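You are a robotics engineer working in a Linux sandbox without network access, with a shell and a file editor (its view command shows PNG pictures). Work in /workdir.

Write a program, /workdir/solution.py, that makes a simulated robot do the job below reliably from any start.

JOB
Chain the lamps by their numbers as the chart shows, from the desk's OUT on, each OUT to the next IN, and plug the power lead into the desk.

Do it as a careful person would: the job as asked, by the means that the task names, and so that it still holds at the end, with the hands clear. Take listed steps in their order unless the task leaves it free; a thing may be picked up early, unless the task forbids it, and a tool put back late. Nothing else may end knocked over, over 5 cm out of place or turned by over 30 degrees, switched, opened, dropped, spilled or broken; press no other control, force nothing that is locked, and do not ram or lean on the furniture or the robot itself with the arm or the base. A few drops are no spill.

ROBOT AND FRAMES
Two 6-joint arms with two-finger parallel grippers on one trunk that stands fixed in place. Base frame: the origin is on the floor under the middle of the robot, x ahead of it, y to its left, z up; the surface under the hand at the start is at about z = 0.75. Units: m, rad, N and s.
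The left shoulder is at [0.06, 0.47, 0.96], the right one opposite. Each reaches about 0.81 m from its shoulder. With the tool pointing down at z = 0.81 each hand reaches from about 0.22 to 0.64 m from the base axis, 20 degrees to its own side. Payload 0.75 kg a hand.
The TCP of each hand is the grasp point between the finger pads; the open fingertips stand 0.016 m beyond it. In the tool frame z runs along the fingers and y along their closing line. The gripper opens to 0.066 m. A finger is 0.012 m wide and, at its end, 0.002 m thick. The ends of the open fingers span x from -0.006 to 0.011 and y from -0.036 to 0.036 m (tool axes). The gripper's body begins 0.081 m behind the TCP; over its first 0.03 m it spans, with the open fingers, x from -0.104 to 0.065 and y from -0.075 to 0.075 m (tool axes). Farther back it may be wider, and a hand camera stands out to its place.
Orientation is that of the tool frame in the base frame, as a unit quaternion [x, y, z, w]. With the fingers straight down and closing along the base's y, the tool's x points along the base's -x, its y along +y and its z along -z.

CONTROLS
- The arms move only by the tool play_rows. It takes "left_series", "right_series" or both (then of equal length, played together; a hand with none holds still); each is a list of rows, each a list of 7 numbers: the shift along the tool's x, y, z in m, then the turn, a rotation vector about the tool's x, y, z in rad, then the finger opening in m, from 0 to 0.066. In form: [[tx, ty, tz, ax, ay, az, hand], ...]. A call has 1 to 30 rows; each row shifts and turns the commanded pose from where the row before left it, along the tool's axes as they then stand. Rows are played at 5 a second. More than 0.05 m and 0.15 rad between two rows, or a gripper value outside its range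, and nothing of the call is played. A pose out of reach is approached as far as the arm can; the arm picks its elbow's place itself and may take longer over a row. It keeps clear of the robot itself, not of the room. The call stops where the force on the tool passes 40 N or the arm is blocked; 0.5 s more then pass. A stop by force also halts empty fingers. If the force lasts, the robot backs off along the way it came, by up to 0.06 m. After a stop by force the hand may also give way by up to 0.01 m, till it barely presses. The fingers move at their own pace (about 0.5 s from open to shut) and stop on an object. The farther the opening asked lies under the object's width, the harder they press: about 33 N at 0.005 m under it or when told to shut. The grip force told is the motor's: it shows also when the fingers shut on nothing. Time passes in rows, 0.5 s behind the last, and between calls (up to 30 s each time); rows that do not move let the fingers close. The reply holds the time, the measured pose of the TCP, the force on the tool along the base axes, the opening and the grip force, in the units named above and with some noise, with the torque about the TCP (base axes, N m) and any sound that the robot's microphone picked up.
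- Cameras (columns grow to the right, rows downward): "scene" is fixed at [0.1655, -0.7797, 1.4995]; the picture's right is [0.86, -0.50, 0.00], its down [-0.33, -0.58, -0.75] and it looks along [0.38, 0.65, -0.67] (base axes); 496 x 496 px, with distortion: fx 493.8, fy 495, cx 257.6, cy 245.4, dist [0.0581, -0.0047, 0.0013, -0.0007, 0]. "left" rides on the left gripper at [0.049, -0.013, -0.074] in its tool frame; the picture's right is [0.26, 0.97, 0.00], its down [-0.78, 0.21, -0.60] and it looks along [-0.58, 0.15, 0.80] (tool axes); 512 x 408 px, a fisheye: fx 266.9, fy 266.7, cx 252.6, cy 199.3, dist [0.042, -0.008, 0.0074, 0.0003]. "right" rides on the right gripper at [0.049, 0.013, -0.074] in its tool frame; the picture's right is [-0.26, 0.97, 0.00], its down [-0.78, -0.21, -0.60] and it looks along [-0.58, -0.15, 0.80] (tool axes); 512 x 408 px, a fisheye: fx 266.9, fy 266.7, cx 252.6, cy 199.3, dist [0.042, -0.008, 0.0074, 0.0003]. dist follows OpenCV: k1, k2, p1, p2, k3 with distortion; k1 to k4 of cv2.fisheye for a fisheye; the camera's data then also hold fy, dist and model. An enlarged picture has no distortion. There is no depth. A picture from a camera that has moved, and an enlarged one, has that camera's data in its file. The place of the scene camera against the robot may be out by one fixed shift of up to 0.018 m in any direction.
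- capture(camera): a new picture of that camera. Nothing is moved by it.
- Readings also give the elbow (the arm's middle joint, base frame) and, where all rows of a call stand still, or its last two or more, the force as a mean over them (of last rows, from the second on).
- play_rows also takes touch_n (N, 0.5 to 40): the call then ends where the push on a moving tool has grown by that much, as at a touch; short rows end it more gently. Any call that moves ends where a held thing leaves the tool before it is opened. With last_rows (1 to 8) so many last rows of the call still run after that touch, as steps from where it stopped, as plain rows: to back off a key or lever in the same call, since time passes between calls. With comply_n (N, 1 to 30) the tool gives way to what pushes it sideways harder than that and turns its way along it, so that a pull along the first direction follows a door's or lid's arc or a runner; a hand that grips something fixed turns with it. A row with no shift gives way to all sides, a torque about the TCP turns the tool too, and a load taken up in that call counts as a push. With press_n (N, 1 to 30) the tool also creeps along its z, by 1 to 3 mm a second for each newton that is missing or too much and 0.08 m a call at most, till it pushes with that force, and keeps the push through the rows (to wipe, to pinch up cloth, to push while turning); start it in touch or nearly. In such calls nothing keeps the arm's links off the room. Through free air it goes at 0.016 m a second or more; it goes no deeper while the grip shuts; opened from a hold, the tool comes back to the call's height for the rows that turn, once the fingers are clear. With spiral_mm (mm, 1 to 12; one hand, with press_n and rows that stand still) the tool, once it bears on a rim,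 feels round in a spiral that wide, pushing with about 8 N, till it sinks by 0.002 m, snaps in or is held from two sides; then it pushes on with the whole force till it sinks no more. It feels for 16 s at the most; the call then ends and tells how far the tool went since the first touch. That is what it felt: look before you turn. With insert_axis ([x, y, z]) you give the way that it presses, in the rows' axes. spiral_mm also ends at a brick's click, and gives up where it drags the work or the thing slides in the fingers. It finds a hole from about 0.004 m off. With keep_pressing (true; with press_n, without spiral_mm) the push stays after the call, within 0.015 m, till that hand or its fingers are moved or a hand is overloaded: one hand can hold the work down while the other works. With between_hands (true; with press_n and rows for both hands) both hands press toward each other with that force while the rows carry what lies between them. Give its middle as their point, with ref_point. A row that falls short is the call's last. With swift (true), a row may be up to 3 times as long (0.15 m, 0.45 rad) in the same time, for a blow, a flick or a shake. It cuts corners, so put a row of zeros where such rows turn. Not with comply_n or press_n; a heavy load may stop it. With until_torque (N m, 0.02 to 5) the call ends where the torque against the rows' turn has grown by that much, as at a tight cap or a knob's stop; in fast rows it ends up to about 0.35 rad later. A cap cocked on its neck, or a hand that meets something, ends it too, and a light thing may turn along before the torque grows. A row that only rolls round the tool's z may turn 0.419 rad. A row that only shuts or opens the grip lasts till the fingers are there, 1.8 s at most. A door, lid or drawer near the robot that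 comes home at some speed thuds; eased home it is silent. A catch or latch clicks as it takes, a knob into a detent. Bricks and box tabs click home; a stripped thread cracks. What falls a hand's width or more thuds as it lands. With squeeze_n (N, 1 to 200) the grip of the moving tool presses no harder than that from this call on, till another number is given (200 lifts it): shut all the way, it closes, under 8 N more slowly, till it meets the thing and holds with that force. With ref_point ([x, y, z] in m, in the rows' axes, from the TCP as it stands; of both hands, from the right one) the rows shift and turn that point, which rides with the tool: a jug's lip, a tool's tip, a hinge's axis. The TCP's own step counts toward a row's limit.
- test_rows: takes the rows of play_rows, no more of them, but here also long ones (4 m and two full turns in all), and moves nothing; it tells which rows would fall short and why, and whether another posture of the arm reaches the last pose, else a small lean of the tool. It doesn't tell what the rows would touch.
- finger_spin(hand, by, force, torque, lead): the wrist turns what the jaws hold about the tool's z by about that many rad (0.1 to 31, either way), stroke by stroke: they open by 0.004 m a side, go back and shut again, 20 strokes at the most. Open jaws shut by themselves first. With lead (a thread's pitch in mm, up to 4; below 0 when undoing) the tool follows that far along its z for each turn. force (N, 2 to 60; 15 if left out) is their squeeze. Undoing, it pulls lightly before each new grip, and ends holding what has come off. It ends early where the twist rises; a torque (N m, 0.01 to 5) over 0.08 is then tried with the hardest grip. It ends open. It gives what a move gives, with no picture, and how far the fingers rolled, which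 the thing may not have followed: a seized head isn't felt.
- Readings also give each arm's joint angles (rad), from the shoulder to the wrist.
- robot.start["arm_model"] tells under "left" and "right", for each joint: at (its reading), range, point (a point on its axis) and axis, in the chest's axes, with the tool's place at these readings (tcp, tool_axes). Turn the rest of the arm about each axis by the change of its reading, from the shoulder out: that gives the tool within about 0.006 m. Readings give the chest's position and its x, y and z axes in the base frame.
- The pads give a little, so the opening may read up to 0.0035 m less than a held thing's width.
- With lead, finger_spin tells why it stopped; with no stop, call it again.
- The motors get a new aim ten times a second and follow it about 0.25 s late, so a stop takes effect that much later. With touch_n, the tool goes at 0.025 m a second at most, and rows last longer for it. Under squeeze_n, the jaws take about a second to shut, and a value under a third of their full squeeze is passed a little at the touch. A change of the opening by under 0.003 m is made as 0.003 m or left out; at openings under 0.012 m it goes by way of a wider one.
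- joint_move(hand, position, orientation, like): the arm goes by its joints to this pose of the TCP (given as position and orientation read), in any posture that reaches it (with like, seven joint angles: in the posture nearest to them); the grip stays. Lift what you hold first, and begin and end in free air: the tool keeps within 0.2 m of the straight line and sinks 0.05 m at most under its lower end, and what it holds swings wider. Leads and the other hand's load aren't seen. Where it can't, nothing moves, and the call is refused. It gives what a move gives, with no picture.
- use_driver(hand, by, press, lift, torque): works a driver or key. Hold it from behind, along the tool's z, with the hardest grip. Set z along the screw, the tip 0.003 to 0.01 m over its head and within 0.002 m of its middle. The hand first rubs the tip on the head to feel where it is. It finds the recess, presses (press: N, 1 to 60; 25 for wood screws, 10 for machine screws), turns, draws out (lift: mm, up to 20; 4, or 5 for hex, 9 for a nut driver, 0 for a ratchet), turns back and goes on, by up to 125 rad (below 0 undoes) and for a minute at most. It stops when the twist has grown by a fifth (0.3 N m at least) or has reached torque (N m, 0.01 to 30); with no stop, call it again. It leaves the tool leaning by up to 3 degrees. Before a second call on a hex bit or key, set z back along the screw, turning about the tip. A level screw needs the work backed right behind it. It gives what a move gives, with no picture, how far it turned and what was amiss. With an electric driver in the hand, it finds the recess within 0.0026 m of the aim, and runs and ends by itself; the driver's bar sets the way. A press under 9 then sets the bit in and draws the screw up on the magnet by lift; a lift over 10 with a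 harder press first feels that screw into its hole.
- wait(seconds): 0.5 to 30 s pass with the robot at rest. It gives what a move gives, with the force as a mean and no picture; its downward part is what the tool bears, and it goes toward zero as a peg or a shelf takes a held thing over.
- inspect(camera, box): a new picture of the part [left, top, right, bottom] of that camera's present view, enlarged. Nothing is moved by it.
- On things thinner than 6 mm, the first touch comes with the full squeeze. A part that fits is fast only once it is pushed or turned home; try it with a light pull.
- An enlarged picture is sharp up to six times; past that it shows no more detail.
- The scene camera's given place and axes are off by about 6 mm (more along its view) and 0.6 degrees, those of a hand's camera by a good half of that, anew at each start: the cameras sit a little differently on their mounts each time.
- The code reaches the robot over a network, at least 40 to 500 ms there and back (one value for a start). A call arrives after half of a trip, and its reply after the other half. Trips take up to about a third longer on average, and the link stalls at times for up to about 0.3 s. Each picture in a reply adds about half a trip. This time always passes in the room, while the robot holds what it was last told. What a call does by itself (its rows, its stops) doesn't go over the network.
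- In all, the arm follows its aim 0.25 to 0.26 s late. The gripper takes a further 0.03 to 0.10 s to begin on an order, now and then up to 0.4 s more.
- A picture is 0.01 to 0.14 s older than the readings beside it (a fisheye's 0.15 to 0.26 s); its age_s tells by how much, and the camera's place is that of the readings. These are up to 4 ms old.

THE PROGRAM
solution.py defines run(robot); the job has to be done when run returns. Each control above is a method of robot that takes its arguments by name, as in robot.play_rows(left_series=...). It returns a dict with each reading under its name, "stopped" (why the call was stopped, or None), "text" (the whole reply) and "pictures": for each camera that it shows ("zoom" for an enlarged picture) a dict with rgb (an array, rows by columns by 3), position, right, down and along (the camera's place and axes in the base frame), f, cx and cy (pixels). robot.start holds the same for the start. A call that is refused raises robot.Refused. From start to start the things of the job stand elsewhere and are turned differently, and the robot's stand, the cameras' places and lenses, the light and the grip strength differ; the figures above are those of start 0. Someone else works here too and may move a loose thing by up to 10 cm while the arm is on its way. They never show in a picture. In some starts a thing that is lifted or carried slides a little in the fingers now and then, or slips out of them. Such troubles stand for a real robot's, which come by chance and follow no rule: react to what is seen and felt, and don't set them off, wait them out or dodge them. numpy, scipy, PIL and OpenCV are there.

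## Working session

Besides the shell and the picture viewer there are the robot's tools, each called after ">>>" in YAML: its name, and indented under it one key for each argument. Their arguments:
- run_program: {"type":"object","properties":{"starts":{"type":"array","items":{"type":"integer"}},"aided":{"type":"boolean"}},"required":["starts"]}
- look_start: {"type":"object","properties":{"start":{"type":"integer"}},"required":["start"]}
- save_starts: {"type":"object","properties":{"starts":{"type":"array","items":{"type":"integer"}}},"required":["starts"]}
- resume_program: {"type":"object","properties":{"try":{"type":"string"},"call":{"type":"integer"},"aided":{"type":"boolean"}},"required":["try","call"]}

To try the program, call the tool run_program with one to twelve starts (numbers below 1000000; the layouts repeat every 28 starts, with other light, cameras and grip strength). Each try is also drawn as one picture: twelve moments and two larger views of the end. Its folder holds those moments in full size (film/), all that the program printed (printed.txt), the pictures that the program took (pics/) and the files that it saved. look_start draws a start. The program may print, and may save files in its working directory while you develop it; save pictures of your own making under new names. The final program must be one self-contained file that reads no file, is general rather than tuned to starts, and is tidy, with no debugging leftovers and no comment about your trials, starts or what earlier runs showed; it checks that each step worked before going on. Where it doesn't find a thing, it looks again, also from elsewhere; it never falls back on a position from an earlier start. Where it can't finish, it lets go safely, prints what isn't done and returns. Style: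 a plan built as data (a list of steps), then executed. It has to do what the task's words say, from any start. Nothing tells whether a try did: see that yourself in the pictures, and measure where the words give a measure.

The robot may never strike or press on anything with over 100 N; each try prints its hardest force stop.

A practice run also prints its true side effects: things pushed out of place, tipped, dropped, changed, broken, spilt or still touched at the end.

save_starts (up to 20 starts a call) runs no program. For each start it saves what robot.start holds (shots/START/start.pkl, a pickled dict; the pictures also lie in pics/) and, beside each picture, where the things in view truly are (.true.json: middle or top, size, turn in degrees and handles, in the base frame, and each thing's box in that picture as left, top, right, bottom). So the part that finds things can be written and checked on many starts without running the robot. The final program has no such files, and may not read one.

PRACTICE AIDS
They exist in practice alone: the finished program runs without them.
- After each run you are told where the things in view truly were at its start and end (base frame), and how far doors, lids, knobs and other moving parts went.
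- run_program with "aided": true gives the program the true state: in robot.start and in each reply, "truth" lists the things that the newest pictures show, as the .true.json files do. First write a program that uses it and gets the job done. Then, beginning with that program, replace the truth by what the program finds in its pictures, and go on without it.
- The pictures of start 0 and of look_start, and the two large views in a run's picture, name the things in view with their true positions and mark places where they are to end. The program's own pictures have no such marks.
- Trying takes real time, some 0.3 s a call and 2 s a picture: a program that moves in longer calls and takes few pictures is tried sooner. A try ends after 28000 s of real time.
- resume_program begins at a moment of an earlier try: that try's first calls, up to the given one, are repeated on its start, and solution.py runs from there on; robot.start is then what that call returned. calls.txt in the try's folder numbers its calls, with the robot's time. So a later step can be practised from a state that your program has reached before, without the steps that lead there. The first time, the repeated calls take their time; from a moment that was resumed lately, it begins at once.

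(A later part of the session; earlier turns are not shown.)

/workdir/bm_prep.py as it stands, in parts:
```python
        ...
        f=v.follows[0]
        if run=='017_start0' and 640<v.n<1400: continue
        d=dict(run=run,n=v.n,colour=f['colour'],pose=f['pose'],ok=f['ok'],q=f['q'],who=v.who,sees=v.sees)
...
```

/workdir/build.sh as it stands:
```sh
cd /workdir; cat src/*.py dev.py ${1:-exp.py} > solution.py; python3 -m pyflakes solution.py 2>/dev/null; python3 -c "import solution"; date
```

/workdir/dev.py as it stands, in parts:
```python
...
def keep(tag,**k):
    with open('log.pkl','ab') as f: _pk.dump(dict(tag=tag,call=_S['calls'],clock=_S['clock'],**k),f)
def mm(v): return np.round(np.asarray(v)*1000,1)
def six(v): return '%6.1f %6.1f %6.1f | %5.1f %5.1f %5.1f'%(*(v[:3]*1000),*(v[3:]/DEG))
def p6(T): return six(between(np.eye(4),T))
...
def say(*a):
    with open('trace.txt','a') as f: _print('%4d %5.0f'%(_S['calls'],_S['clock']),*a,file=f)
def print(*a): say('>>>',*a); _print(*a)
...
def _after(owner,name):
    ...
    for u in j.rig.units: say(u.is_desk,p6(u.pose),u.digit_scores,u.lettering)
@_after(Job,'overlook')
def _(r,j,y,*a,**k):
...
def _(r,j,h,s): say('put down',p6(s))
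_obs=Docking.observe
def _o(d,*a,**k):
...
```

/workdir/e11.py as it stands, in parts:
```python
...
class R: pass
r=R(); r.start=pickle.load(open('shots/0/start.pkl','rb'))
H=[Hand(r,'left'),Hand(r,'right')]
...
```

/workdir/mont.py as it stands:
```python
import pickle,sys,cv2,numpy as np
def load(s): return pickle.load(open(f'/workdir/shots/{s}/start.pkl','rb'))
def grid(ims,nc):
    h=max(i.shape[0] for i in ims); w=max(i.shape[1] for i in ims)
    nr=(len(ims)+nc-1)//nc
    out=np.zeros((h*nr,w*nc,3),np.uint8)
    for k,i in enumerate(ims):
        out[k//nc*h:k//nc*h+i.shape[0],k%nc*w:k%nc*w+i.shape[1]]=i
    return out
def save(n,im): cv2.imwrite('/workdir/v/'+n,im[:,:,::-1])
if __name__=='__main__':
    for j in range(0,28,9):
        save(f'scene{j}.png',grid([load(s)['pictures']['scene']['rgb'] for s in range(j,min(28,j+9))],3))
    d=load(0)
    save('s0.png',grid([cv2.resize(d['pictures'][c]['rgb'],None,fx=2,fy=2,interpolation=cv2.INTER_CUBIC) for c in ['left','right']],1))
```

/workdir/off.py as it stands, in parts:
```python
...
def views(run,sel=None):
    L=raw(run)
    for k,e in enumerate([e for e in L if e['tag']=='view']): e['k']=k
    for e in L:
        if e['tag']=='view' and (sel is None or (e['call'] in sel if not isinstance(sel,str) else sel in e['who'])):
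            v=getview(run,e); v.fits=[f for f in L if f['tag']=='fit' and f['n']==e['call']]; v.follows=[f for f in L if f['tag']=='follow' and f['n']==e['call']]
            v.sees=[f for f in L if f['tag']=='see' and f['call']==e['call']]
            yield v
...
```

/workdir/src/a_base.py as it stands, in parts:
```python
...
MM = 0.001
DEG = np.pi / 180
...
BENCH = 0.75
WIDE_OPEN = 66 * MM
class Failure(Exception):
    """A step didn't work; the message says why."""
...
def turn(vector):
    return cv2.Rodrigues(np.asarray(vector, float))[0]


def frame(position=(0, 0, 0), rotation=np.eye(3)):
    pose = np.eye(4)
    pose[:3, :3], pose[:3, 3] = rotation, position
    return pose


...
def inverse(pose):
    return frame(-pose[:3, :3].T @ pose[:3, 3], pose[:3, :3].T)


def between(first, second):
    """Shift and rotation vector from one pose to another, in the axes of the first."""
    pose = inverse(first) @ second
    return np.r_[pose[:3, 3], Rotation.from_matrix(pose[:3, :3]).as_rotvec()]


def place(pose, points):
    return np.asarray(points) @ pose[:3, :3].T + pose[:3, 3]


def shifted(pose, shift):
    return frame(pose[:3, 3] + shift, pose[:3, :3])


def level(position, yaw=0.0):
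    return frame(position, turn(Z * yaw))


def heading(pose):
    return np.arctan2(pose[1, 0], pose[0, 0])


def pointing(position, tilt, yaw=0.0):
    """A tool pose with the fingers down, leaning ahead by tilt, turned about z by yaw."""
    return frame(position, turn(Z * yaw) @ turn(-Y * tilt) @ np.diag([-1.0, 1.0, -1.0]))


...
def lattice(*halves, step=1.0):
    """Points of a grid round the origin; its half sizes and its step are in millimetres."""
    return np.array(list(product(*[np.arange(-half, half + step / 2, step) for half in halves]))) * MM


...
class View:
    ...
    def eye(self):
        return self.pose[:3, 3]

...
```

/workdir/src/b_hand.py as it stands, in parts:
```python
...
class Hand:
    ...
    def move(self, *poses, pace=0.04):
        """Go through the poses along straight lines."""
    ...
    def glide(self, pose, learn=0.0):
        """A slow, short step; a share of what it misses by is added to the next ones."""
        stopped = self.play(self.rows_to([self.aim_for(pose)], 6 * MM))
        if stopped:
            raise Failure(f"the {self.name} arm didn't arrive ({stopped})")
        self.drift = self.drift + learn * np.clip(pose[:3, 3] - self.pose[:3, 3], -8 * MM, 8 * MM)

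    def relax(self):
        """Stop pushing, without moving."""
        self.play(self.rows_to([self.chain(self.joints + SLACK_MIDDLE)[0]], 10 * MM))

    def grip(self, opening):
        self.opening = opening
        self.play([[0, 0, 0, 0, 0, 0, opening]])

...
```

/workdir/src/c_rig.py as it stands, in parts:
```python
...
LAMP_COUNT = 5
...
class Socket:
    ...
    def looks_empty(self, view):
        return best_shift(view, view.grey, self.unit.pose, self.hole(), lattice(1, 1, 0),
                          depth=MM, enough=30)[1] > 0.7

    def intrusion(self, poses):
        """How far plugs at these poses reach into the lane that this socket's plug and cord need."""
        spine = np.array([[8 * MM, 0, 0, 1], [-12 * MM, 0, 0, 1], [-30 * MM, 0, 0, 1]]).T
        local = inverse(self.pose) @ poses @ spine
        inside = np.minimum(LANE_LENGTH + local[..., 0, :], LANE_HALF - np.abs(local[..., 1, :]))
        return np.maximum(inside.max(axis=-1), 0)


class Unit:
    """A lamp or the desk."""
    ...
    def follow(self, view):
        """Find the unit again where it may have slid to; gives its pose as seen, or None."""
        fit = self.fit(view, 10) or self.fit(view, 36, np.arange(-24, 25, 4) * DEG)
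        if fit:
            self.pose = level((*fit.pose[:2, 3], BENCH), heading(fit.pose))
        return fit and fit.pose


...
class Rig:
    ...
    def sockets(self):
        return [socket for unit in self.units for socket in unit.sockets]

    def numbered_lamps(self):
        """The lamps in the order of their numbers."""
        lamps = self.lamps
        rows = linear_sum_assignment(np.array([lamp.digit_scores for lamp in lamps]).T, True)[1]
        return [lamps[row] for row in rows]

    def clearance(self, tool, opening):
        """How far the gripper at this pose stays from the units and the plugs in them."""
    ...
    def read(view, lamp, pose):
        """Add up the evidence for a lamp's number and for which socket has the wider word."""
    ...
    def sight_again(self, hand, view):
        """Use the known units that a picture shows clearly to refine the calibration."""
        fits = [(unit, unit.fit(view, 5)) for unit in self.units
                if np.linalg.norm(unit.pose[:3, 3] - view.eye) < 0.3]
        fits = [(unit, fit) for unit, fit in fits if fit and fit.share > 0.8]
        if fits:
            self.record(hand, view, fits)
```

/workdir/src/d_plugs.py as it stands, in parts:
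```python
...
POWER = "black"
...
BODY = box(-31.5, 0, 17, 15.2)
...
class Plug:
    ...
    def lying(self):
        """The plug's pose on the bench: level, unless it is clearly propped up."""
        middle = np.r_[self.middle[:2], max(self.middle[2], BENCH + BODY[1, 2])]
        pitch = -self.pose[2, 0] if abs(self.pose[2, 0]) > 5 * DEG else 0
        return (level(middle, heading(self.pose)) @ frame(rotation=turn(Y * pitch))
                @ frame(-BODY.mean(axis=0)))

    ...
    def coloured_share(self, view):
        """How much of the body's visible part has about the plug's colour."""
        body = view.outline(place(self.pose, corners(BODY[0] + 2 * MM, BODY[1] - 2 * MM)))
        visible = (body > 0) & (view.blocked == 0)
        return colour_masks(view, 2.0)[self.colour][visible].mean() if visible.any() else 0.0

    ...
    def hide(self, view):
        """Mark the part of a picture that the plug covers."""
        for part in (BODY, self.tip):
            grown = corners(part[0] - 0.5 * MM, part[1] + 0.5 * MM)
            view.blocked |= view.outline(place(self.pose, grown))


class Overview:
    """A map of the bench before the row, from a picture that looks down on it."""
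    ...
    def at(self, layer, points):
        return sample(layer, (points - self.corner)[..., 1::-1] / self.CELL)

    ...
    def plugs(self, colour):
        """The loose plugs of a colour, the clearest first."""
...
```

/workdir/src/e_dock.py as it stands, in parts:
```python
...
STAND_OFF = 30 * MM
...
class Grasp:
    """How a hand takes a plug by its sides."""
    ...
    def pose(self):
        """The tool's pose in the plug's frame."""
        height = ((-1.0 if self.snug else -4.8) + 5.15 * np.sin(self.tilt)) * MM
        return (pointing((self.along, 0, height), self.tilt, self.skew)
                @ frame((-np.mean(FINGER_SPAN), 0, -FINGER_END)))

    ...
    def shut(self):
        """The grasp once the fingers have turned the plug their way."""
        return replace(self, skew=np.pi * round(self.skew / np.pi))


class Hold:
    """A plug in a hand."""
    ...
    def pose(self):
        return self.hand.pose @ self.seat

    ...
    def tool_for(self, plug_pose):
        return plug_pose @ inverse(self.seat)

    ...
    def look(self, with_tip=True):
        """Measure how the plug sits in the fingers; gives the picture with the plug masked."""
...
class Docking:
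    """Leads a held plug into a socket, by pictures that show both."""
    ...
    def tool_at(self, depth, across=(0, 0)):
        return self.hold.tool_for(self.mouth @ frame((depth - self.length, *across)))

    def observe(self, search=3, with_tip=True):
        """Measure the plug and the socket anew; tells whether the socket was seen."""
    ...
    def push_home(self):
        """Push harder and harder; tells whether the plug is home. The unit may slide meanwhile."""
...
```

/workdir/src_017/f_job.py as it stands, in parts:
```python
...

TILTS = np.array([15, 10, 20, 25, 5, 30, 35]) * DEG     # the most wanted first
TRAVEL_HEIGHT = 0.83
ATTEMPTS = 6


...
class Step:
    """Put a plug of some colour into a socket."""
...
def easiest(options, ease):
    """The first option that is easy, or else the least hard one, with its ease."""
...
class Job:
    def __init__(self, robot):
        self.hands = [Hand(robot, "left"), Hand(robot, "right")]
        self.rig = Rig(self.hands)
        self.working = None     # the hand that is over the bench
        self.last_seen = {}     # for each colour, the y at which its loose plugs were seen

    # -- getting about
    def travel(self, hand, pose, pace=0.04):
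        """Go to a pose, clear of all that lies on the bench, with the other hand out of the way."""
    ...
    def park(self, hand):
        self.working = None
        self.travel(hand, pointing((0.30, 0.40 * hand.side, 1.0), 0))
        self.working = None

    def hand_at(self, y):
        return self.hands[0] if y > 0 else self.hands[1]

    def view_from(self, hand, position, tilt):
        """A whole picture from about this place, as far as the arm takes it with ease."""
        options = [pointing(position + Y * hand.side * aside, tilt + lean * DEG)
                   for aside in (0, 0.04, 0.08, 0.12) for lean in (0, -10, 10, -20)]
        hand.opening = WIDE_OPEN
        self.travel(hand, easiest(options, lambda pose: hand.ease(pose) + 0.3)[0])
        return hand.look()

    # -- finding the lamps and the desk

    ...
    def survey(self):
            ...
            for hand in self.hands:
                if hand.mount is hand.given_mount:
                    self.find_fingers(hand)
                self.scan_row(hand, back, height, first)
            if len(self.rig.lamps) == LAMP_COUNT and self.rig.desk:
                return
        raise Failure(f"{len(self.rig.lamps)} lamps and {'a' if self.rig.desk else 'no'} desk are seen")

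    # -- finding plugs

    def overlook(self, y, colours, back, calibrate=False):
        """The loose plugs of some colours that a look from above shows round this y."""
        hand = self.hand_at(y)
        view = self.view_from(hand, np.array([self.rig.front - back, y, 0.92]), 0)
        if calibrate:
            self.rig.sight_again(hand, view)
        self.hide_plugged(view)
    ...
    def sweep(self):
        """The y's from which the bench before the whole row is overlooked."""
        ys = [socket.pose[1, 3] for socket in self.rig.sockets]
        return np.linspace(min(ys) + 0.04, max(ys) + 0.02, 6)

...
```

```bash
cd /workdir && sed -i '/view.blocked |= other_cords(view, None, HUES)/d' src/e_dock.py && python3 - <<'E'
s=open('src/f_job.py').read()
head=s[:s.index('    # -- finding plugs')]
head=head.replace('''TILTS = np.array([15, 10, 20, 25, 5, 30, 35]) * DEG     # the most wanted first
TRAVEL_HEIGHT = 0.83
ATTEMPTS = 6
''','''# Tilts and skews of a grasp, the most wanted first. A steeper hand would meet a lamp's head.
DOCKING_TILTS = np.array([18, 22, 26, 30, 35]) * DEG
CARRYING_TILTS = np.array([18, 8, 0, 26, 35]) * DEG
SKEWS = np.array([0, 22, -22]) * DEG
TRAVEL_HEIGHT = 0.82
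CORD_SWING = 0.11       # the length over which a cord bends when its plug is moved aside
TIPPING_ROLL = 54 * DEG
ATTEMPTS = 12
''')
head=head.replace('''        self.last_seen = {}     # for each colour, the y at which its loose plugs were seen
''','''        self.last_seen = {}     # for each colour, about where its loose plugs lay
        self.plan = []
''')
head=head.replace('''    def view_from(self, hand, position, tilt):
        """A whole picture from about this place, as far as the arm takes it with ease."""
''','''    def view_from(self, hand, position, tilt, *part):
        """A picture from about this place, as far as the arm takes it with ease."""
''').replace('''[0])
        return hand.look()
''','''[0])
        return hand.look(*part)
''')
body='''    def sweep(self, count):
        """The y's from which the bench before the whole row is overlooked."""
        ys = [socket.pose[1, 3] for socket in self.rig.sockets]
        return np.linspace(min(ys) + 0.02, max(ys) + 0.02, count)

    def calibrate(self):
        """See the row once more, with the arms about as they are when they take plugs."""
        for y in self.sweep(6):
            hand = self.hand_at(y)
            view = self.view_from(hand, np.array([self.rig.front - 0.11, y, 0.92]), 0)
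            self.rig.sight_again(hand, view)

    # -- finding plugs

    def overlook(self, x, y, height=1.0):
        """The map of the bench round a place."""
        middle = np.array([min(x, self.rig.front - 0.105), y, BENCH])
        view = self.view_from(self.hand_at(y), np.array([middle[0] - 0.055, y, height]), 8 * DEG,
                              middle, 120)
        for socket in self.rig.sockets:
            if socket.lead:
                Plug(socket.lead, socket.pose).hide(view)
        return Overview(view, self.rig.front)

    def find_leads(self):
        """Note where each lead lies."""
        found = {}
        for back, count in ((0.10, 5), (0.21, 5), (0.13, 8)):
            for y in self.sweep(count)[::-1]:
                overview = self.overlook(self.rig.front - back, y)
                for plug in (plug for colour in LEAD_COLOURS for plug in overview.plugs(colour)):
                    if plug.quality > 0.6:
                        found.setdefault(plug.colour, []).append(plug.middle[:2])
            if len(found) >= LAMP_COUNT:
                self.last_seen = {colour: np.median(at, axis=0) for colour, at in found.items()}
                return
        raise Failure(f"only {len(found)} leads are seen")

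    def find_plugs(self, step, overview):
        """The loose plugs of a step's lead, each with the map that shows it."""
        taken = sum(socket.lead == step.colour for socket in self.rig.sockets)
        wanted = 1 if step.colour == POWER else 2 - taken
        x, y = self.last_seen.get(step.colour, step.socket.pose[:2, 3] + (-0.1, 0.06))
        places = [(x, y), (x - 0.06, y + 0.07, 0.96), (x - 0.06, y - 0.07, 0.96)]
        places += [(self.rig.front - back, along) for back in (0.10, 0.21)
                   for along in sorted(self.sweep(5), key=lambda along: abs(along - y))]
        found = []
        for index, position in enumerate([None, *places]):
            overview = self.overlook(*position) if position else overview
            for plug in overview.plugs(step.colour):
                found = [entry for entry in found
                         if np.linalg.norm(entry[0].middle - plug.middle) > 22 * MM]
                if not position and abs(plug.middle[1] - overview.view.eye[1]) > 0.1:
                    continue
                found.append((plug, overview))
            found.sort(key=lambda entry: -entry[0].quality)
            clear = sum(plug.quality > 0.65 for plug, _ in found)
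            if clear >= wanted or (found and index >= (3 if clear else 8)):
                found = found[:wanted]
                self.last_seen[step.colour] = np.mean([plug.middle[:2] for plug, _ in found], axis=0)
                return found
        raise Failure(f"no loose {step.colour} plug is seen")

    def find_plug(self, step, overview, side):
        """Of a lead's two plugs, the one that leaves its cord uncrossed."""
        found = self.find_plugs(step, overview)
        leftward = sum(plug.lying[:3, 1] for plug, _ in found) + 0.5 * Y
        return max(found, key=lambda entry: side * leftward @ entry[0].middle)

    # -- choosing how to take a plug and where to put it

    def grasp_ease(self, grasp, plug_pose):
        tool = plug_pose @ grasp.pose
        if self.rig.clearance(tool, grasp.opening) < 2 * MM:
            return -1.0
        return grasp.hand.ease(tool) + 0.3

    @staticmethod
    def dock_ease(grasp, socket):
        return min(grasp.hand.ease(socket.pose @ frame(-X * back) @ grasp.shut.pose)
                   for back in (0, STAND_OFF + 10 * MM))

    def grasps(self, plug, overview, attempt, tilts, skews):
        """The ways to take a plug, with the fingers where least lies in their way."""
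        clutter = overview.clutter(plug)

        def in_the_way(along, half):
            zone = lattice(9, half, 0, step=1.5) + X * (along - 2 * MM)
            return overview.at(clutter, place(plug.lying, zone)).mean()

        along, snug = Grasp.along, in_the_way(Grasp.along, 24) > 0.03 or attempt % 4 == 3
        if snug:
            alongs = np.roll([-17 * MM, -24 * MM, -10 * MM], -(attempt // 2))
            along = min(alongs, key=lambda at: in_the_way(at, 12) - 0.03 * (at == alongs[0]))
        return [Grasp(hand, tilt, skew, along, snug)
                for skew in skews for hand in self.hands for tilt in tilts]

    def docking_grasp(self, plug, overview, socket, attempt):
        """A grasp that takes the plug from where it lies right into the socket, or None."""
        grasps = self.grasps(plug, overview, attempt, DOCKING_TILTS, SKEWS)
        docking = {grasp: self.dock_ease(grasp, socket) for grasp in grasps if not grasp.skew}
        grasp, ease = easiest(grasps, lambda grasp: min(
            docking[grasp.shut], self.grasp_ease(grasp, plug.lying)) - 0.3 * abs(grasp.skew))
        return grasp if ease > min(0.6 - 0.04 * attempt, max(docking.values()) - 0.2) else None

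    def free_spot(self, plug, overview, ease, roll=0.0):
        """A near place, free and with ease(place) good, where the plug's cord will let it lie."""
        anchor = place(plug.lying, -X * (CORD_SWING + 16 * MM))
        middles = plug.middle + lattice(140, 200, 0, step=10)
        middles = middles[np.linalg.norm(middles - anchor, axis=1) > 0.8 * CORD_SWING]
        yaws = np.arctan2(*(middles - anchor)[:, 1::-1].T)
        spots = np.array([level((*middle[:2], BENCH + BODY[1, 2]), yaw) @ frame(-BODY.mean(axis=0))
                          for middle, yaw in zip(middles, yaws)])
        spine = np.array([[ahead * MM, 0, 0, 1] for ahead in (6, -8, -17, -28)])
        points = (spots @ spine.T).transpose(0, 2, 1)[..., :3]
        free = cv2.distanceTransform((overview.clutter(plug) == 0).astype(np.uint8), cv2.DIST_L2, 3)
        room = np.minimum(overview.at(free * overview.CELL, points), self.rig.front - points[..., 0])
        cost = (np.linalg.norm(middles - plug.middle, axis=1) + 0.03 * np.abs(yaws)
                + 400 * np.mean(np.maximum(24 * MM - room, 0) ** 2, axis=1)
                + 0.05 * (1 - overview.at(overview.shown, points).mean(axis=1)))
        pending = [step for step in self.plan if not step.socket.lead]
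        earlier = pending[:[step.colour for step in pending].index(plug.colour)]
        for socket in self.rig.sockets:
            if socket.lead or socket in [step.socket for step in earlier]:
                urgent = socket.lead or socket is earlier[0].socket
                cost += (12 if urgent else 3) * socket.intrusion(spots)
        rolled = frame(Z * 13 * MM, turn(X * roll)) if roll else np.eye(4)
        return easiest((spots[index] @ rolled for index in np.argsort(cost)[:500]), ease)

    # -- taking and putting down

    def take(self, grasp, plug):
        """Shut the fingers on a plug, leading them by pictures."""
        hand = grasp.hand
        hand.opening = grasp.opening
        self.travel(hand, shifted(plug.lying @ frame(-X * 12 * MM), Z * 30 * MM) @ grasp.pose)
        if not plug.follow(hand.look(plug.middle, half=100), 12):
            raise Failure(f"the {plug.colour} plug isn't where it was seen")
        for height, learn in ((20, 0.9), (12, 0.6), (0, 0)):
            hand.glide(shifted(plug.lying @ grasp.pose, Z * height * MM), learn)
        if not plug.follow(hand.look(plug.middle, half=90), 5):
            raise Failure(f"the {plug.colour} plug isn't between the fingers")
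        hand.grip(0.0)
        return Hold(grasp, plug)

    def pick_up(self, grasp, plug):
        """Take a plug and lift it a little, drawing it from under a cord that lies across it."""
        hold, hand = self.take(grasp, plug), grasp.hand
        backward = -plug.lying[:3, 0]
        near_row = np.clip(plug.pose[0, 3] - self.rig.front + 35 * MM, 0, 25 * MM)
        hand.move(shifted(hand.pose, Z * 22 * MM + backward * near_row), pace=0.015)
        if not hold.on_its_side:
            hold.look()
        if hold.covered:
            hand.move(shifted(hand.pose, backward * 30 * MM), pace=0.015)
            hold.look()
        return hold

    def let_go(self, hand):
        """Open the fingers without a jerk and take them up and back."""
        hand.relax()
        hand.grip(max(26 * MM, hand.opening))
        hand.move(shifted(hand.pose, (-8 * MM, 0, 40 * MM)), pace=0.015)

    def put_down(self, hold, spot):
        hand, above = hold.hand, hold.tool_for(shifted(spot, Z * 18 * MM))
        if np.linalg.norm(above[:2, 3] - hand.pose[:2, 3]) < 60 * MM and hold.covered:
            hand.move(above, pace=0.015)
        else:
            self.travel(hand, above, pace=0.025)
        for height, learn in ((7, 0.8), (1, 0)):
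            hand.glide(hold.tool_for(shifted(spot, Z * height * MM)), learn)
        self.let_go(hand)
        self.last_seen[hold.plug.colour] = spot[:2, 3]

    def lay_free(self, hold, plug, overview):
        """Put a plug that is covered or lies on its side down nearby, free and flat."""
        rolls = (TIPPING_ROLL, -TIPPING_ROLL) if hold.on_its_side else (0,)

        def ease(spot):
            far_enough = np.linalg.norm(spot[:2, 3] - plug.pose[:2, 3]) > 35 * MM * hold.covered
            return self.grasp_ease(hold.grasp, spot) + 0.3 if far_enough else -1

        spots = [self.free_spot(plug, overview, ease, roll) for roll in rolls]
        self.put_down(hold, max(spots, key=lambda found: min(found[1], 1) - np.linalg.norm(
            found[0][:3, 3] - plug.middle))[0])

    def set_aside(self, plug, overview, attempt, onward=lambda spot: 1):
        """Move a plug to a free place at which onward(place) is good."""
        grasps = self.grasps(plug, overview, attempt, CARRYING_TILTS, (*SKEWS, np.pi))
        grasp, ease = easiest(grasps, lambda grasp: self.grasp_ease(grasp, plug.lying))
        if ease < 0.3:
            raise Failure(f"the {plug.colour} plug is out of reach")

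        def ease_at(spot):
            there = onward(spot)
            return there if there < 0.3 else min(there, self.grasp_ease(grasp.shut, spot) + 0.3)

        spot = self.free_spot(plug, overview, ease_at)[0]
        self.put_down(self.pick_up(grasp, copy(plug)), spot)

    # -- one step

    def plug_in_the_way(self, step, overview):
        """A loose plug of another lead that this step's plug or cord would come to lie on."""
        waiting = {other.colour for other in self.plan if not other.socket.lead} - {step.colour}
        return next((plug for colour in sorted(waiting) for plug in overview.plugs(colour)
                     if plug.quality > 0.6 and step.socket.intrusion(plug.lying) > 3 * MM), None)

    def connect(self, step, attempt):
        """One round of a step: it clears the way, brings the plug within reach or plugs it in."""
        socket = step.socket
        overview = self.overlook(*socket.pose[:2, 3])
        obstacle = attempt < 5 and self.plug_in_the_way(step, overview)
        if obstacle:
            return self.set_aside(obstacle, overview, attempt)
        plug, overview = self.find_plug(step, overview, step.side * (-1 if attempt > 8 else 1))
        grasp = self.docking_grasp(plug, overview, socket, attempt)
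        if not grasp:
            docker = easiest((Grasp(*way) for way in product(self.hands, DOCKING_TILTS)),
                             lambda grasp: self.dock_ease(grasp, socket))[0]
            return self.set_aside(plug, overview, attempt,
                                  lambda spot: self.grasp_ease(docker, spot))
        hold = self.pick_up(grasp, copy(plug))
        if hold.covered or hold.on_its_side:
            return self.lay_free(hold, plug, overview)
        docking = Docking(hold, socket)
        try:
            self.travel(hold.hand, docking.tool_at(-STAND_OFF - 15 * MM, (0, 10 * MM)), pace=0.025)
            docking.run()
        except Failure:
            if hold.hand.gap > 5 * MM:
                hold.hand.glide(shifted(hold.hand.pose, -X * 20 * MM))
                self.put_down(hold, plug.lying)
                socket.unit.follow(self.look_at(socket, 0))
            raise
        socket.lead = plug.colour
        return self.let_go(hold.hand)

    def look_at(self, socket, aside):
        """A near picture of a socket and the rest of its unit."""
        hand = self.hand_at(socket.pose[1, 3])
        options = [pointing(place(socket.pose, (-back, aside, 0.06 + abs(aside))), tilt)
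                   for back in (0.02, 0.04) for tilt in DOCKING_TILTS]
        hand.opening = WIDE_OPEN
        self.travel(hand, easiest(options, lambda pose: hand.ease(pose) + 0.4)[0])
        return hand.look(place(socket.pose, (0, -socket.offset / 2, 5 * MM)), half=110)

    def is_home(self, step):
        """Whether the step's plug sits right in its socket; one that stands out is pushed again."""
        socket = step.socket
        for aside in (0, -socket.offset / 2, socket.offset / 2):
            view, plug = self.look_at(socket, aside), Plug(step.colour, socket.pose)
            if not plug.follow(view, 10):
                if socket.unit.follow(view) is not None and socket.looks_empty(view):
                    socket.lead = None
                    return False
                continue
            plug.hide(view)
            unit_pose = socket.unit.follow(view)
            if unit_pose is None:
                continue
            self.home_miss = between(unit_pose @ frame(socket.centre), plug.pose)
            if self.home_miss[0] > -3.5 * MM:
                return True
        print(f"{step.title}: the plug clicked, but isn't seen clearly")
        return True

    def carry_out(self, step):
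        for attempt in range(ATTEMPTS):
            try:
                if not step.socket.lead:
                    self.connect(step, attempt)
                if step.socket.lead and self.is_home(step):
                    return
            except Failure as failure:
                print(f"{step.title}: {failure}")
                if self.working:
                    self.let_go(self.working)
        raise Failure(f"{step.title} couldn't be plugged")

    def make_plan(self):
        """The steps in the chart's order, each link with the lead that lies nearest to it."""
        desk = self.rig.desk
        chain = [("the desk's OUT", next(socket for socket in desk.sockets if not socket.round))]
        for number, lamp in enumerate(self.rig.numbered_lamps(), 1):
            inlet, outlet = (lamp.sockets[index] for index in np.argsort(lamp.lettering))
            chain += [(f"lamp {number}'s IN", inlet), (f"lamp {number}'s OUT", outlet)]
        links = list(zip(chain[0::2], chain[1::2]))
        middles = np.array([(start[1].pose[1, 3] + end[1].pose[1, 3]) / 2 for start, end in links])
        colours = list(self.last_seen)
        apart = middles[:, None] - np.array([self.last_seen[colour][1] for colour in colours])
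        steps = []
        for (start, end), lead in zip(links, linear_sum_assignment(apart ** 2)[1]):
            side = int(np.sign(start[1].pose[1, 3] - end[1].pose[1, 3]))
            steps += [Step(*start, colours[lead], side), Step(*end, colours[lead], -side)]
        power = next(socket for socket in desk.sockets if socket.round)
        # A step that is already done is only checked: so the chain is gone over before the power.
        return steps + steps[::-1] + [Step("the desk's power socket", power, POWER)]


def run(robot):
    job = Job(robot)
    try:
        job.survey()
        job.calibrate()
        job.find_leads()
        job.plan = job.make_plan()
        for step in job.plan:
            job.carry_out(step)
    except (Failure, robot.Refused) as failure:
        undone = dict.fromkeys(step.title for step in job.plan if not step.socket.lead)
        print(f"Stopped: {failure}. Not plugged: {', '.join(undone) or 'any socket'}.")
    for hand in job.hands:
        try:
            job.park(hand)
        except (Failure, robot.Refused) as failure:
            print(f"The {hand.name} hand isn't parked: {failure}.")
'''
open('src/f_job.py','w').write(head+body)

d=open('dev.py').read()
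a=d.index("@_after(Job,'overlook')"); b=d.index("_obs=Docking.observe")
d=d[:a]+'''def _pp(p): return '%s(%d,%d,%d,%.2f)'%(p.colour[:3],*mm(p.pose[:2,3]),heading(p.pose)/DEG,p.quality)
@_after(Overview,'plugs')
def _(r,o,c):
    if r: say('   over',' '.join(map(_pp,r)))
@_after(Job,'make_plan')
def _(r,j): say([(s.title,s.colour,s.side,round(float(s.socket.pose[1,3]),3)) for s in r[:10]])
@_after(Plug,'follow')
def _(r,p,v,*a):
    keep('follow',n=v.n,pose=p.pose,colour=p.colour,q=p.quality,ok=r)
    if not r: say('   follow failed',p.colour,p6(p.pose),'q %.2f c %.2f'%(p.quality,p.coloured_share(v)))
@_after(Job,'pick_up')
def _(r,j,g,p): say('pick',g.hand.name,'tilt %.0f skew %.0f along %.0f %s'%(g.tilt/DEG,g.skew/DEG,g.along/MM,'SNUG'*int(g.snug)),_pp(p),'gap',mm(g.hand.gap),r if isinstance(r,Failure) else 'seat '+six(between(inverse(g.shut.pose),r.seat))+' COVERED'*int(r.covered))
@_after(Job,'put_down')
def _(r,j,h,s): say('put down',p6(s))
@_after(Job,'plug_in_the_way')
def _(r,j,s,o):
    if r: say('IN THE WAY',s.title,_pp(r))
@_after(Job,'docking_grasp')
def _(r,j,p,o,s,a):
    if not r: say('STAGING',_pp(p),'for',mm(s.pose[:2,3]))
@_after(Job,'free_spot')
def _(r,j,*a): say('   spot',p6(r[0]),'ease %.2f'%r[1])
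@_after(Plug,'search_slid')
def _(r,p,*a): say('   slid search, q was %.2f'%p.quality,six(between(p.pose,r)))
'''+d[b:]
open('dev.py','w').write(d)
E
sh build.sh
```

```text
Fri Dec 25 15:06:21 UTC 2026
```

```bash
cd /workdir && python3 - <<'E'
s=open('src/f_job.py').read()
s=s.replace('''        socket = step.socket
        for aside in (0, -socket.offset / 2, socket.offset / 2):''','''        socket, standing_out = step.socket, []
        for aside in (0, -socket.offset / 2, socket.offset / 2):''')
s=s.replace('''            if self.home_miss[0] > -3.5 * MM:
                return True
        print(f"{step.title}: the plug clicked, but isn't seen clearly")
        return True
''','''            if self.home_miss[0] > -2.2 * MM:
                return True
            standing_out.append(plug)
        if len(standing_out) < 2:
            print(f"{step.title}: the plug was pushed home, but isn't seen clearly")
            return True
        docking = Docking(self.take(self.best_docker(socket), standing_out[0]), socket)
        docking.observe(with_tip=False)
        docking.push_home()
        self.let_go(docking.hand)
        return docking.hand.heard_snap
''')
s=s.replace('''            docker = easiest((Grasp(*way) for way in product(self.hands, DOCKING_TILTS)),
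                             lambda grasp: self.dock_ease(grasp, socket))[0]
''','''            docker = self.best_docker(socket)
''')
s=s.replace('''    def grasps(self, plug''','''    def best_docker(self, socket):
        return easiest((Grasp(*way) for way in product(self.hands, DOCKING_TILTS)),
                       lambda grasp: self.dock_ease(grasp, socket))[0]

    def grasps(self, plug''')
s=s.replace("np.argsort(cost)[:500])","np.argsort(cost))")
s=s.replace('''        spot = self.free_spot(plug, overview, ease_at)[0]
''','''        spot, ease = self.free_spot(plug, overview, ease_at)
        if ease < 0.3:
            raise Failure(f"there is no place for the {plug.colour} plug")
''')
open('src/f_job.py','w').write(s)
E
sh build.sh; cat > e14.py <<'E'
from off import *
import time
class R: pass
r=R(); r.start=pickle.load(open('shots/0/start.pkl','rb'))
J=Job(r)
J.rig.units=[Unit(level((.498,.19,.75)),True,1)]+[Unit(level((.498,y,.75))) for y in(.05,-.078,-.206,-.334,-.462)]
for u,k in zip(J.rig.lamps,(0,2,1,3,4)): u.digit_scores[k]=1; u.lettering[1]=1
J.last_seen={c:np.array([.4,y]) for c,y in zip(('yellow','red','white','blue','orange'),(.17,-.04,-.14,-.27,-.41))}
J.plan=J.make_plan()
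v=list(views('017_start0',{33}))[0]
o=Overview(v,.498)
p=o.plugs('red')[0]; print(p6(p.lying))
for st in J.plan[:10]: print(st.title,mm(st.socket.intrusion(p.lying)))
t=time.time(); g=J.docking_grasp(p,o,J.plan[3].socket,0); print(g,time.time()-t)
t=time.time(); s=J.free_spot(p,o,lambda s:J.grasp_ease(g,s)); print(p6(s[0]),s[1],time.time()-t)
t=time.time(); s=J.free_spot(p,o,lambda s:J.grasp_ease(g,s)+.3,TIPPING_ROLL); print(p6(s[0]),s[1],time.time()-t)
t=time.time(); s=J.free_spot(p,o,lambda s:J.grasp_ease(g,s)+.3,-TIPPING_ROLL); print(p6(s[0]),s[1],time.time()-t)
print(J.plug_in_the_way(J.plan[4],o))
save('a.png',np.dstack([o.clutter(p)*255,o.on_bench*100,o.shown*100]).astype(np.uint8).repeat(3,0).repeat(3,1))
E
python3 e14.py
```

```text
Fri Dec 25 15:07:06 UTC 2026
 458.5  -18.8  758.5 |   0.0   0.0 -11.2
the desk's OUT 0.0
lamp 1's IN 0.0
lamp 1's OUT 0.0
lamp 2's IN 0.0
lamp 2's OUT 0.0
lamp 3's IN 0.0
lamp 3's OUT 0.0
lamp 4's IN 0.0
lamp 4's OUT 0.0
lamp 5's IN 0.0
Grasp(hand=<off.Hand object at 0x7f77de31bc50>, tilt=np.float64(0.3141592653589793), skew=np.float64(0.0), along=-0.017, snug=False) 0.16646361351013184
 458.7   -7.4  757.6 |   0.0   0.0  -6.0 1.0093430197214452 0.03712201118469238
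 438.1   39.1  770.6 |  53.5   8.5  16.6 0.2709780713900861 2.3896052837371826
 356.2  109.7  770.6 | -45.1 -36.8  72.2 1.1615099361541739 0.985445499420166
None
```

>>> run_program:
  starts: [0,1,4,8,5,6]

```text
start 0: the program ran to its end; ended at 570 s after 470 calls; force stops 0; side effects: none; picture: runs/018_start0/film.png
truly, at the start (base frame, m): yellow lead middle [0.295, 0.181, 0.753]; yellow plug middle [0.401, 0.199, 0.757], turned -96.0 degrees; yellow plug middle [0.395, 0.143, 0.757], turned -96.0 degrees; red lead middle [0.35, -0.025, 0.753]; red plug middle [0.457, -0.016, 0.757], turned -101.0 degrees; red plug middle [0.447, -0.071, 0.757], turned -101.0 degrees; white lead middle [0.276, -0.152, 0.753]; white plug middle [0.375, -0.113, 0.757], turned -83.0 degrees; white plug middle [0.382, -0.168, 0.757], turned -83.0 degrees; blue lead middle [0.244, -0.232, 0.753]; blue plug middle [0.351, -0.24, 0.757], turned -110.0 degrees; blue plug middle [0.332, -0.293, 0.757], turned -110.0 degrees; orange lead middle [0.303, -0.431, 0.753]; orange plug middle [0.399, -0.384, 0.757], turned -79.0 degrees; orange plug middle [0.41, -0.439, 0.757], turned -79.0 degrees; power lead middle [0.402, 0.298, 0.755]
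truly, at the end (base frame, m): yellow lead middle [0.394, 0.118, 0.762]; yellow plug middle [0.496, 0.155, 0.774], turned -90.0 degrees; yellow plug middle [0.496, 0.078, 0.774], turned -90.0 degrees; red lead middle [0.406, -0.077, 0.762]; red plug middle [0.496, 0.022, 0.774], turned -89.0 degrees; red plug middle [0.496, -0.178, 0.774], turned -91.0 degrees; white lead middle [0.402, -0.142, 0.763]; white plug middle [0.496, -0.051, 0.774], turned -90.0 degrees; white plug middle [0.496, -0.234, 0.774], turned -92.0 degrees; blue lead middle [0.404, -0.204, 0.764]; blue plug middle [0.496, -0.107, 0.774], turned -90.0 degrees; blue plug middle [0.496, -0.305, 0.774], turned -92.0 degrees; orange lead middle [0.393, -0.394, 0.762]; orange plug middle [0.495, -0.361, 0.774], turned -91.0 degrees; orange plug middle [0.496, -0.431, 0.774], turned -91.0 degrees; power lead middle [0.416, 0.283, 0.759]

start 1: the program ran to its end; ended at 724 s after 604 calls; force stops 0; side effects: none; picture: runs/018_start1/film.png
truly, at the start (base frame, m): yellow lead middle [0.329, 0.146, 0.753]; yellow plug middle [0.418, 0.205, 0.757], turned -72.0 degrees; yellow plug middle [0.436, 0.152, 0.757], turned -71.0 degrees; red lead middle [0.402, 0.016, 0.753]; red plug middle [0.509, 0.03, 0.757], turned -98.0 degrees; red plug middle [0.501, -0.026, 0.757], turned -98.0 degrees; white lead middle [0.351, -0.142, 0.753]; white plug middle [0.443, -0.088, 0.757], turned -74.0 degrees; white plug middle [0.458, -0.142, 0.757], turned -74.0 degrees; blue lead middle [0.352, -0.242, 0.753]; blue plug middle [0.451, -0.198, 0.757], turned -81.0 degrees; blue plug middle [0.459, -0.253, 0.757], turned -81.0 degrees; orange lead middle [0.32, -0.362, 0.753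]; orange plug middle [0.427, -0.349, 0.757], turned -98.0 degrees; orange plug middle [0.418, -0.405, 0.757], turned -98.0 degrees; power lead middle [0.447, 0.294, 0.755]
truly, at the end (base frame, m): yellow lead middle [0.444, 0.126, 0.762]; yellow plug middle [0.546, 0.173, 0.774], turned -90.0 degrees; yellow plug middle [0.546, 0.078, 0.774], turned -90.0 degrees; red lead middle [0.455, -0.076, 0.764]; red plug middle [0.546, 0.022, 0.774], turned -89.0 degrees; red plug middle [0.546, -0.178, 0.774], turned -93.0 degrees; white lead middle [0.453, -0.144, 0.763]; white plug middle [0.546, -0.051, 0.774], turned -89.0 degrees; white plug middle [0.546, -0.235, 0.774], turned -91.0 degrees; blue lead middle [0.456, -0.204, 0.763]; blue plug middle [0.546, -0.107, 0.774], turned -89.0 degrees; blue plug middle [0.546, -0.306, 0.774], turned -91.0 degrees; orange lead middle [0.444, -0.398, 0.762]; orange plug middle [0.546, -0.362, 0.774], turned -90.0 degrees; orange plug middle [0.546, -0.434, 0.774], turned -90.0 degrees; power lead middle [0.466, 0.298, 0.76]
lamp 2's OUT: the fingers don't hold the white plug by its sides
lamp 2's OUT: the white plug is out of reach
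lamp 2's OUT: the white plug isn't seen in the fingers

start 4: the program ran to its end; ended at 869 s after 704 calls; force stops 0; side effects: none; picture: runs/018_start4/film.png
truly, at the start (base frame, m): yellow lead middle [0.396, 0.225, 0.753]; yellow plug middle [0.502, 0.236, 0.757], turned -99.0 degrees; yellow plug middle [0.493, 0.18, 0.757], turned -99.0 degrees; red lead middle [0.388, 0.085, 0.753]; red plug middle [0.495, 0.075, 0.757], turned -110.0 degrees; red plug middle [0.475, 0.022, 0.757], turned -110.0 degrees; white lead middle [0.382, -0.078, 0.753]; white plug middle [0.488, -0.093, 0.757], turned -113.0 degrees; white plug middle [0.466, -0.144, 0.757], turned -113.0 degrees; blue lead middle [0.409, -0.214, 0.753]; blue plug middle [0.515, -0.195, 0.757], turned -94.0 degrees; blue plug middle [0.51, -0.25, 0.757], turned -94.0 degrees; orange lead middle [0.353, -0.299, 0.753]; orange plug middle [0.458, -0.321, 0.757], turned -117.0 degrees; orange plug middle [0.433, -0.371, 0.757], turned -117.0 degrees; power lead middle [0.452, 0.352, 0.755]
truly, at the end (base frame, m): yellow lead middle [0.444, 0.168, 0.762]; yellow plug middle [0.546, 0.206, 0.774], turned -90.0 degrees; yellow plug middle [0.546, 0.128, 0.774], turned -90.0 degrees; red lead middle [0.456, -0.027, 0.762]; red plug middle [0.546, 0.072, 0.774], turned -89.0 degrees; red plug middle [0.546, -0.128, 0.774], turned -92.0 degrees; white lead middle [0.452, -0.094, 0.763]; white plug middle [0.546, -0.003, 0.774], turned -89.0 degrees; white plug middle [0.546, -0.184, 0.774], turned -91.0 degrees; blue lead middle [0.455, -0.156, 0.764]; blue plug middle [0.546, -0.059, 0.774], turned -90.0 degrees; blue plug middle [0.546, -0.256, 0.774], turned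 -91.0 degrees; orange lead middle [0.443, -0.333, 0.762]; orange plug middle [0.546, -0.312, 0.774], turned -91.0 degrees; orange plug middle [0.544, -0.366, 0.774], turned -96.0 degrees; power lead middle [0.466, 0.326, 0.759]
lamp 5's IN: the plug didn't click into the socket

start 8: the program ran to its end; ended at 904 s after 838 calls; force stops 11, the hardest at 46 N; side effects: none; picture: runs/018_start8/film.png
truly, at the start (base frame, m): yellow lead middle [0.35, 0.067, 0.753]; yellow plug middle [0.444, 0.119, 0.757], turned -76.0 degrees; yellow plug middle [0.457, 0.064, 0.757], turned -76.0 degrees; red lead middle [0.393, -0.066, 0.753]; red plug middle [0.467, 0.012, 0.757], turned -59.0 degrees; red plug middle [0.496, -0.036, 0.757], turned -59.0 degrees; white lead middle [0.4, -0.162, 0.753]; white plug middle [0.492, -0.107, 0.757], turned -74.0 degrees; white plug middle [0.507, -0.161, 0.757], turned -74.0 degrees; blue lead middle [0.389, -0.312, 0.753]; blue plug middle [0.481, -0.257, 0.757], turned -74.0 degrees; blue plug middle [0.496, -0.311, 0.757], turned -74.0 degrees; orange lead middle [0.314, -0.443, 0.753]; orange plug middle [0.398, -0.376, 0.757], turned -67.0 degrees; orange plug middle [0.42, -0.428, 0.757], turned -67.0 degrees; power lead middle [0.44, 0.296, 0.755]
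truly, at the end (base frame, m): yellow lead middle [0.444, 0.121, 0.762]; yellow plug middle [0.545, 0.165, 0.774], turned -88.0 degrees; yellow plug middle [0.546, 0.078, 0.774], turned -90.0 degrees; red lead middle [0.466, -0.091, 0.767]; red plug middle [0.546, 0.022, 0.774], turned -89.0 degrees; red plug middle [0.545, -0.177, 0.774], turned -93.0 degrees; white lead middle [0.452, -0.144, 0.762]; white plug middle [0.545, -0.052, 0.774], turned -88.0 degrees; white plug middle [0.546, -0.234, 0.774], turned -91.0 degrees; blue lead middle [0.452, -0.204, 0.767]; blue plug middle [0.546, -0.108, 0.774], turned -89.0 degrees; blue plug middle [0.544, -0.305, 0.774], turned -93.0 degrees; orange lead middle [0.411, -0.379, 0.76]; orange plug middle [0.544, -0.361, 0.774], turned -92.0 degrees; orange plug middle [0.428, -0.5, 0.77], turned -148.0 degrees; power lead middle [0.44, 0.296, 0.755]
lamp 2's OUT: the white plug is out of reach
lamp 5's IN: the right arm didn't arrive (stopped in row 7 (right hand): the force on the tool passed its limit at 40 N (the readings are from after the stop); the commanded pose is now the measured one)
lamp 5's IN: the right arm didn't arrive (stopped in row 6 (right hand): the force on the tool passed its limit at 40 N (the readings are from after the stop); the commanded pose is now the measured one)
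lamp 5's IN: the right arm didn't arrive (stopped in row 11 (right hand): the force on the tool passed its limit at 40 N (the readings are from after the stop); the commanded pose is now the measured one)
lamp 5's IN: the right arm didn't arrive (stopped in row 9 (right hand): the force on the tool passed its limit at 40 N (the readings are from after the stop); the commanded pose is now the measured one)
lamp 5's IN: the right arm didn't arrive (stopped in row 10 (right hand): the force on the tool passed its limit at 40 N (the readings are from after the stop); the commanded pose is now the measured one)
lamp 5's IN: the right arm didn't arrive (stopped in row 9 (right hand): the force on the tool passed its limit at 40 N (the readings are from after the stop); the commanded pose is now the measured one)
lamp 5's IN: the orange plug isn't where it was seen
lamp 5's IN: the fingers don't hold the orange plug by its sides
lamp 5's IN: the orange plug isn't where it was seen
lamp 5's IN: the orange plug isn't where it was seen
lamp 5's IN: the fingers don't hold the orange plug by its sides
lamp 5's IN: the right arm didn't arrive (stopped in row 2 (right hand): the arm was blocked (hand on something outside); the commanded pose is now the measured one)
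Stopped: lamp 5's IN couldn't be plugged. Not plugged: lamp 5's IN, the desk's power socket.

start 5: the program ran to its end; ended at 1015 s after 836 calls; force stops 2, the hardest at 40 N; side effects: none; picture: runs/018_start5/film.png
truly, at the start (base frame, m): yellow lead middle [0.249, -0.049, 0.758]; yellow plug middle [0.241, 0.065, 0.758], turned -12.0 degrees; yellow plug middle [0.336, 0.026, 0.758], turned -33.0 degrees; red lead middle [0.251, -0.03, 0.753]; red plug middle [0.348, -0.079, 0.757], turned -127.0 degrees; red plug middle [0.324, -0.1, 0.757], turned -119.0 degrees; white lead middle [0.285, -0.133, 0.753]; white plug middle [0.391, -0.149, 0.757], turned -113.0 degrees; white plug middle [0.369, -0.2, 0.757], turned -113.0 degrees; blue lead middle [0.246, -0.264, 0.753]; blue plug middle [0.351, -0.284, 0.757], turned -116.0 degrees; blue plug middle [0.327, -0.335, 0.757], turned -116.0 degrees; orange lead middle [0.275, -0.387, 0.753]; orange plug middle [0.382, -0.387, 0.757], turned -105.0 degrees; orange plug middle [0.367, -0.441, 0.757], turned -105.0 degrees; power lead middle [0.345, 0.272, 0.755]
truly, at the end (base frame, m): yellow lead middle [0.378, 0.112, 0.763]; yellow plug middle [0.446, 0.109, 0.774], turned -90.0 degrees; yellow plug middle [0.446, 0.028, 0.774], turned -90.0 degrees; red lead middle [0.384, -0.161, 0.768]; red plug middle [0.446, -0.029, 0.774], turned -88.0 degrees; red plug middle [0.446, -0.228, 0.774], turned -91.0 degrees; white lead middle [0.353, -0.184, 0.762]; white plug middle [0.446, -0.101, 0.774], turned -89.0 degrees; white plug middle [0.446, -0.283, 0.774], turned -94.0 degrees; blue lead middle [0.355, -0.254, 0.764]; blue plug middle [0.446, -0.157, 0.774], turned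 -90.0 degrees; blue plug middle [0.446, -0.356, 0.774], turned -92.0 degrees; orange lead middle [0.343, -0.441, 0.762]; orange plug middle [0.446, -0.412, 0.774], turned -90.0 degrees; orange plug middle [0.444, -0.475, 0.774], turned -92.0 degrees; power lead middle [0.366, 0.23, 0.759]
the desk's OUT: the yellow plug isn't seen in the fingers
lamp 5's IN: the plug didn't click into the socket

start 6: the program ran to its end; ended at 607 s after 577 calls; force stops 0; side effects: none; picture: runs/018_start6/film.png
truly, at the start (base frame, m): yellow lead middle [0.296, 0.314, 0.753]; yellow plug middle [0.401, 0.29, 0.757], turned -118.0 degrees; yellow plug middle [0.374, 0.241, 0.757], turned -118.0 degrees; red lead middle [0.34, 0.175, 0.753]; red plug middle [0.443, 0.208, 0.757], turned -88.0 degrees; red plug middle [0.445, 0.152, 0.757], turned -88.0 degrees; white lead middle [0.257, -0.022, 0.753]; white plug middle [0.363, -0.012, 0.757], turned -100.0 degrees; white plug middle [0.354, -0.067, 0.757], turned -100.0 degrees; blue lead middle [0.342, -0.196, 0.753]; blue plug middle [0.448, -0.177, 0.757], turned -95.0 degrees; blue plug middle [0.443, -0.233, 0.757], turned -95.0 degrees; orange lead middle [0.269, -0.346, 0.753]; orange plug middle [0.334, -0.262, 0.757], turned -53.0 degrees; orange plug middle [0.368, -0.307, 0.757], turned -53.0 degrees; power lead middle [0.4, 0.397, 0.755]
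truly, at the end (base frame, m): yellow lead middle [0.433, 0.16, 0.769]; yellow plug middle [0.496, 0.255, 0.774], turned -86.0 degrees; yellow plug middle [0.496, 0.178, 0.774], turned -89.0 degrees; red lead middle [0.435, 0.041, 0.769]; red plug middle [0.496, 0.122, 0.774], turned -90.0 degrees; red plug middle [0.496, -0.077, 0.774], turned 86.0 degrees; white lead middle [0.403, -0.043, 0.762]; white plug middle [0.496, 0.05, 0.774], turned -90.0 degrees; white plug middle [0.496, -0.134, 0.774], turned -91.0 degrees; blue lead middle [0.405, -0.105, 0.764]; blue plug middle [0.496, -0.007, 0.774], turned -90.0 degrees; blue plug middle [0.496, -0.206, 0.774], turned -91.0 degrees; orange lead middle [0.394, -0.297, 0.762]; orange plug middle [0.496, -0.262, 0.774], turned -90.0 degrees; orange plug middle [0.496, -0.334, 0.774], turned -90.0 degrees; power lead middle [0.416, 0.385, 0.759]
lamp 2's IN: the fingers don't hold the red plug by its sides
lamp 2's IN: the fingers don't hold the red plug by its sides
lamp 2's IN: the fingers don't hold the red plug by its sides
```

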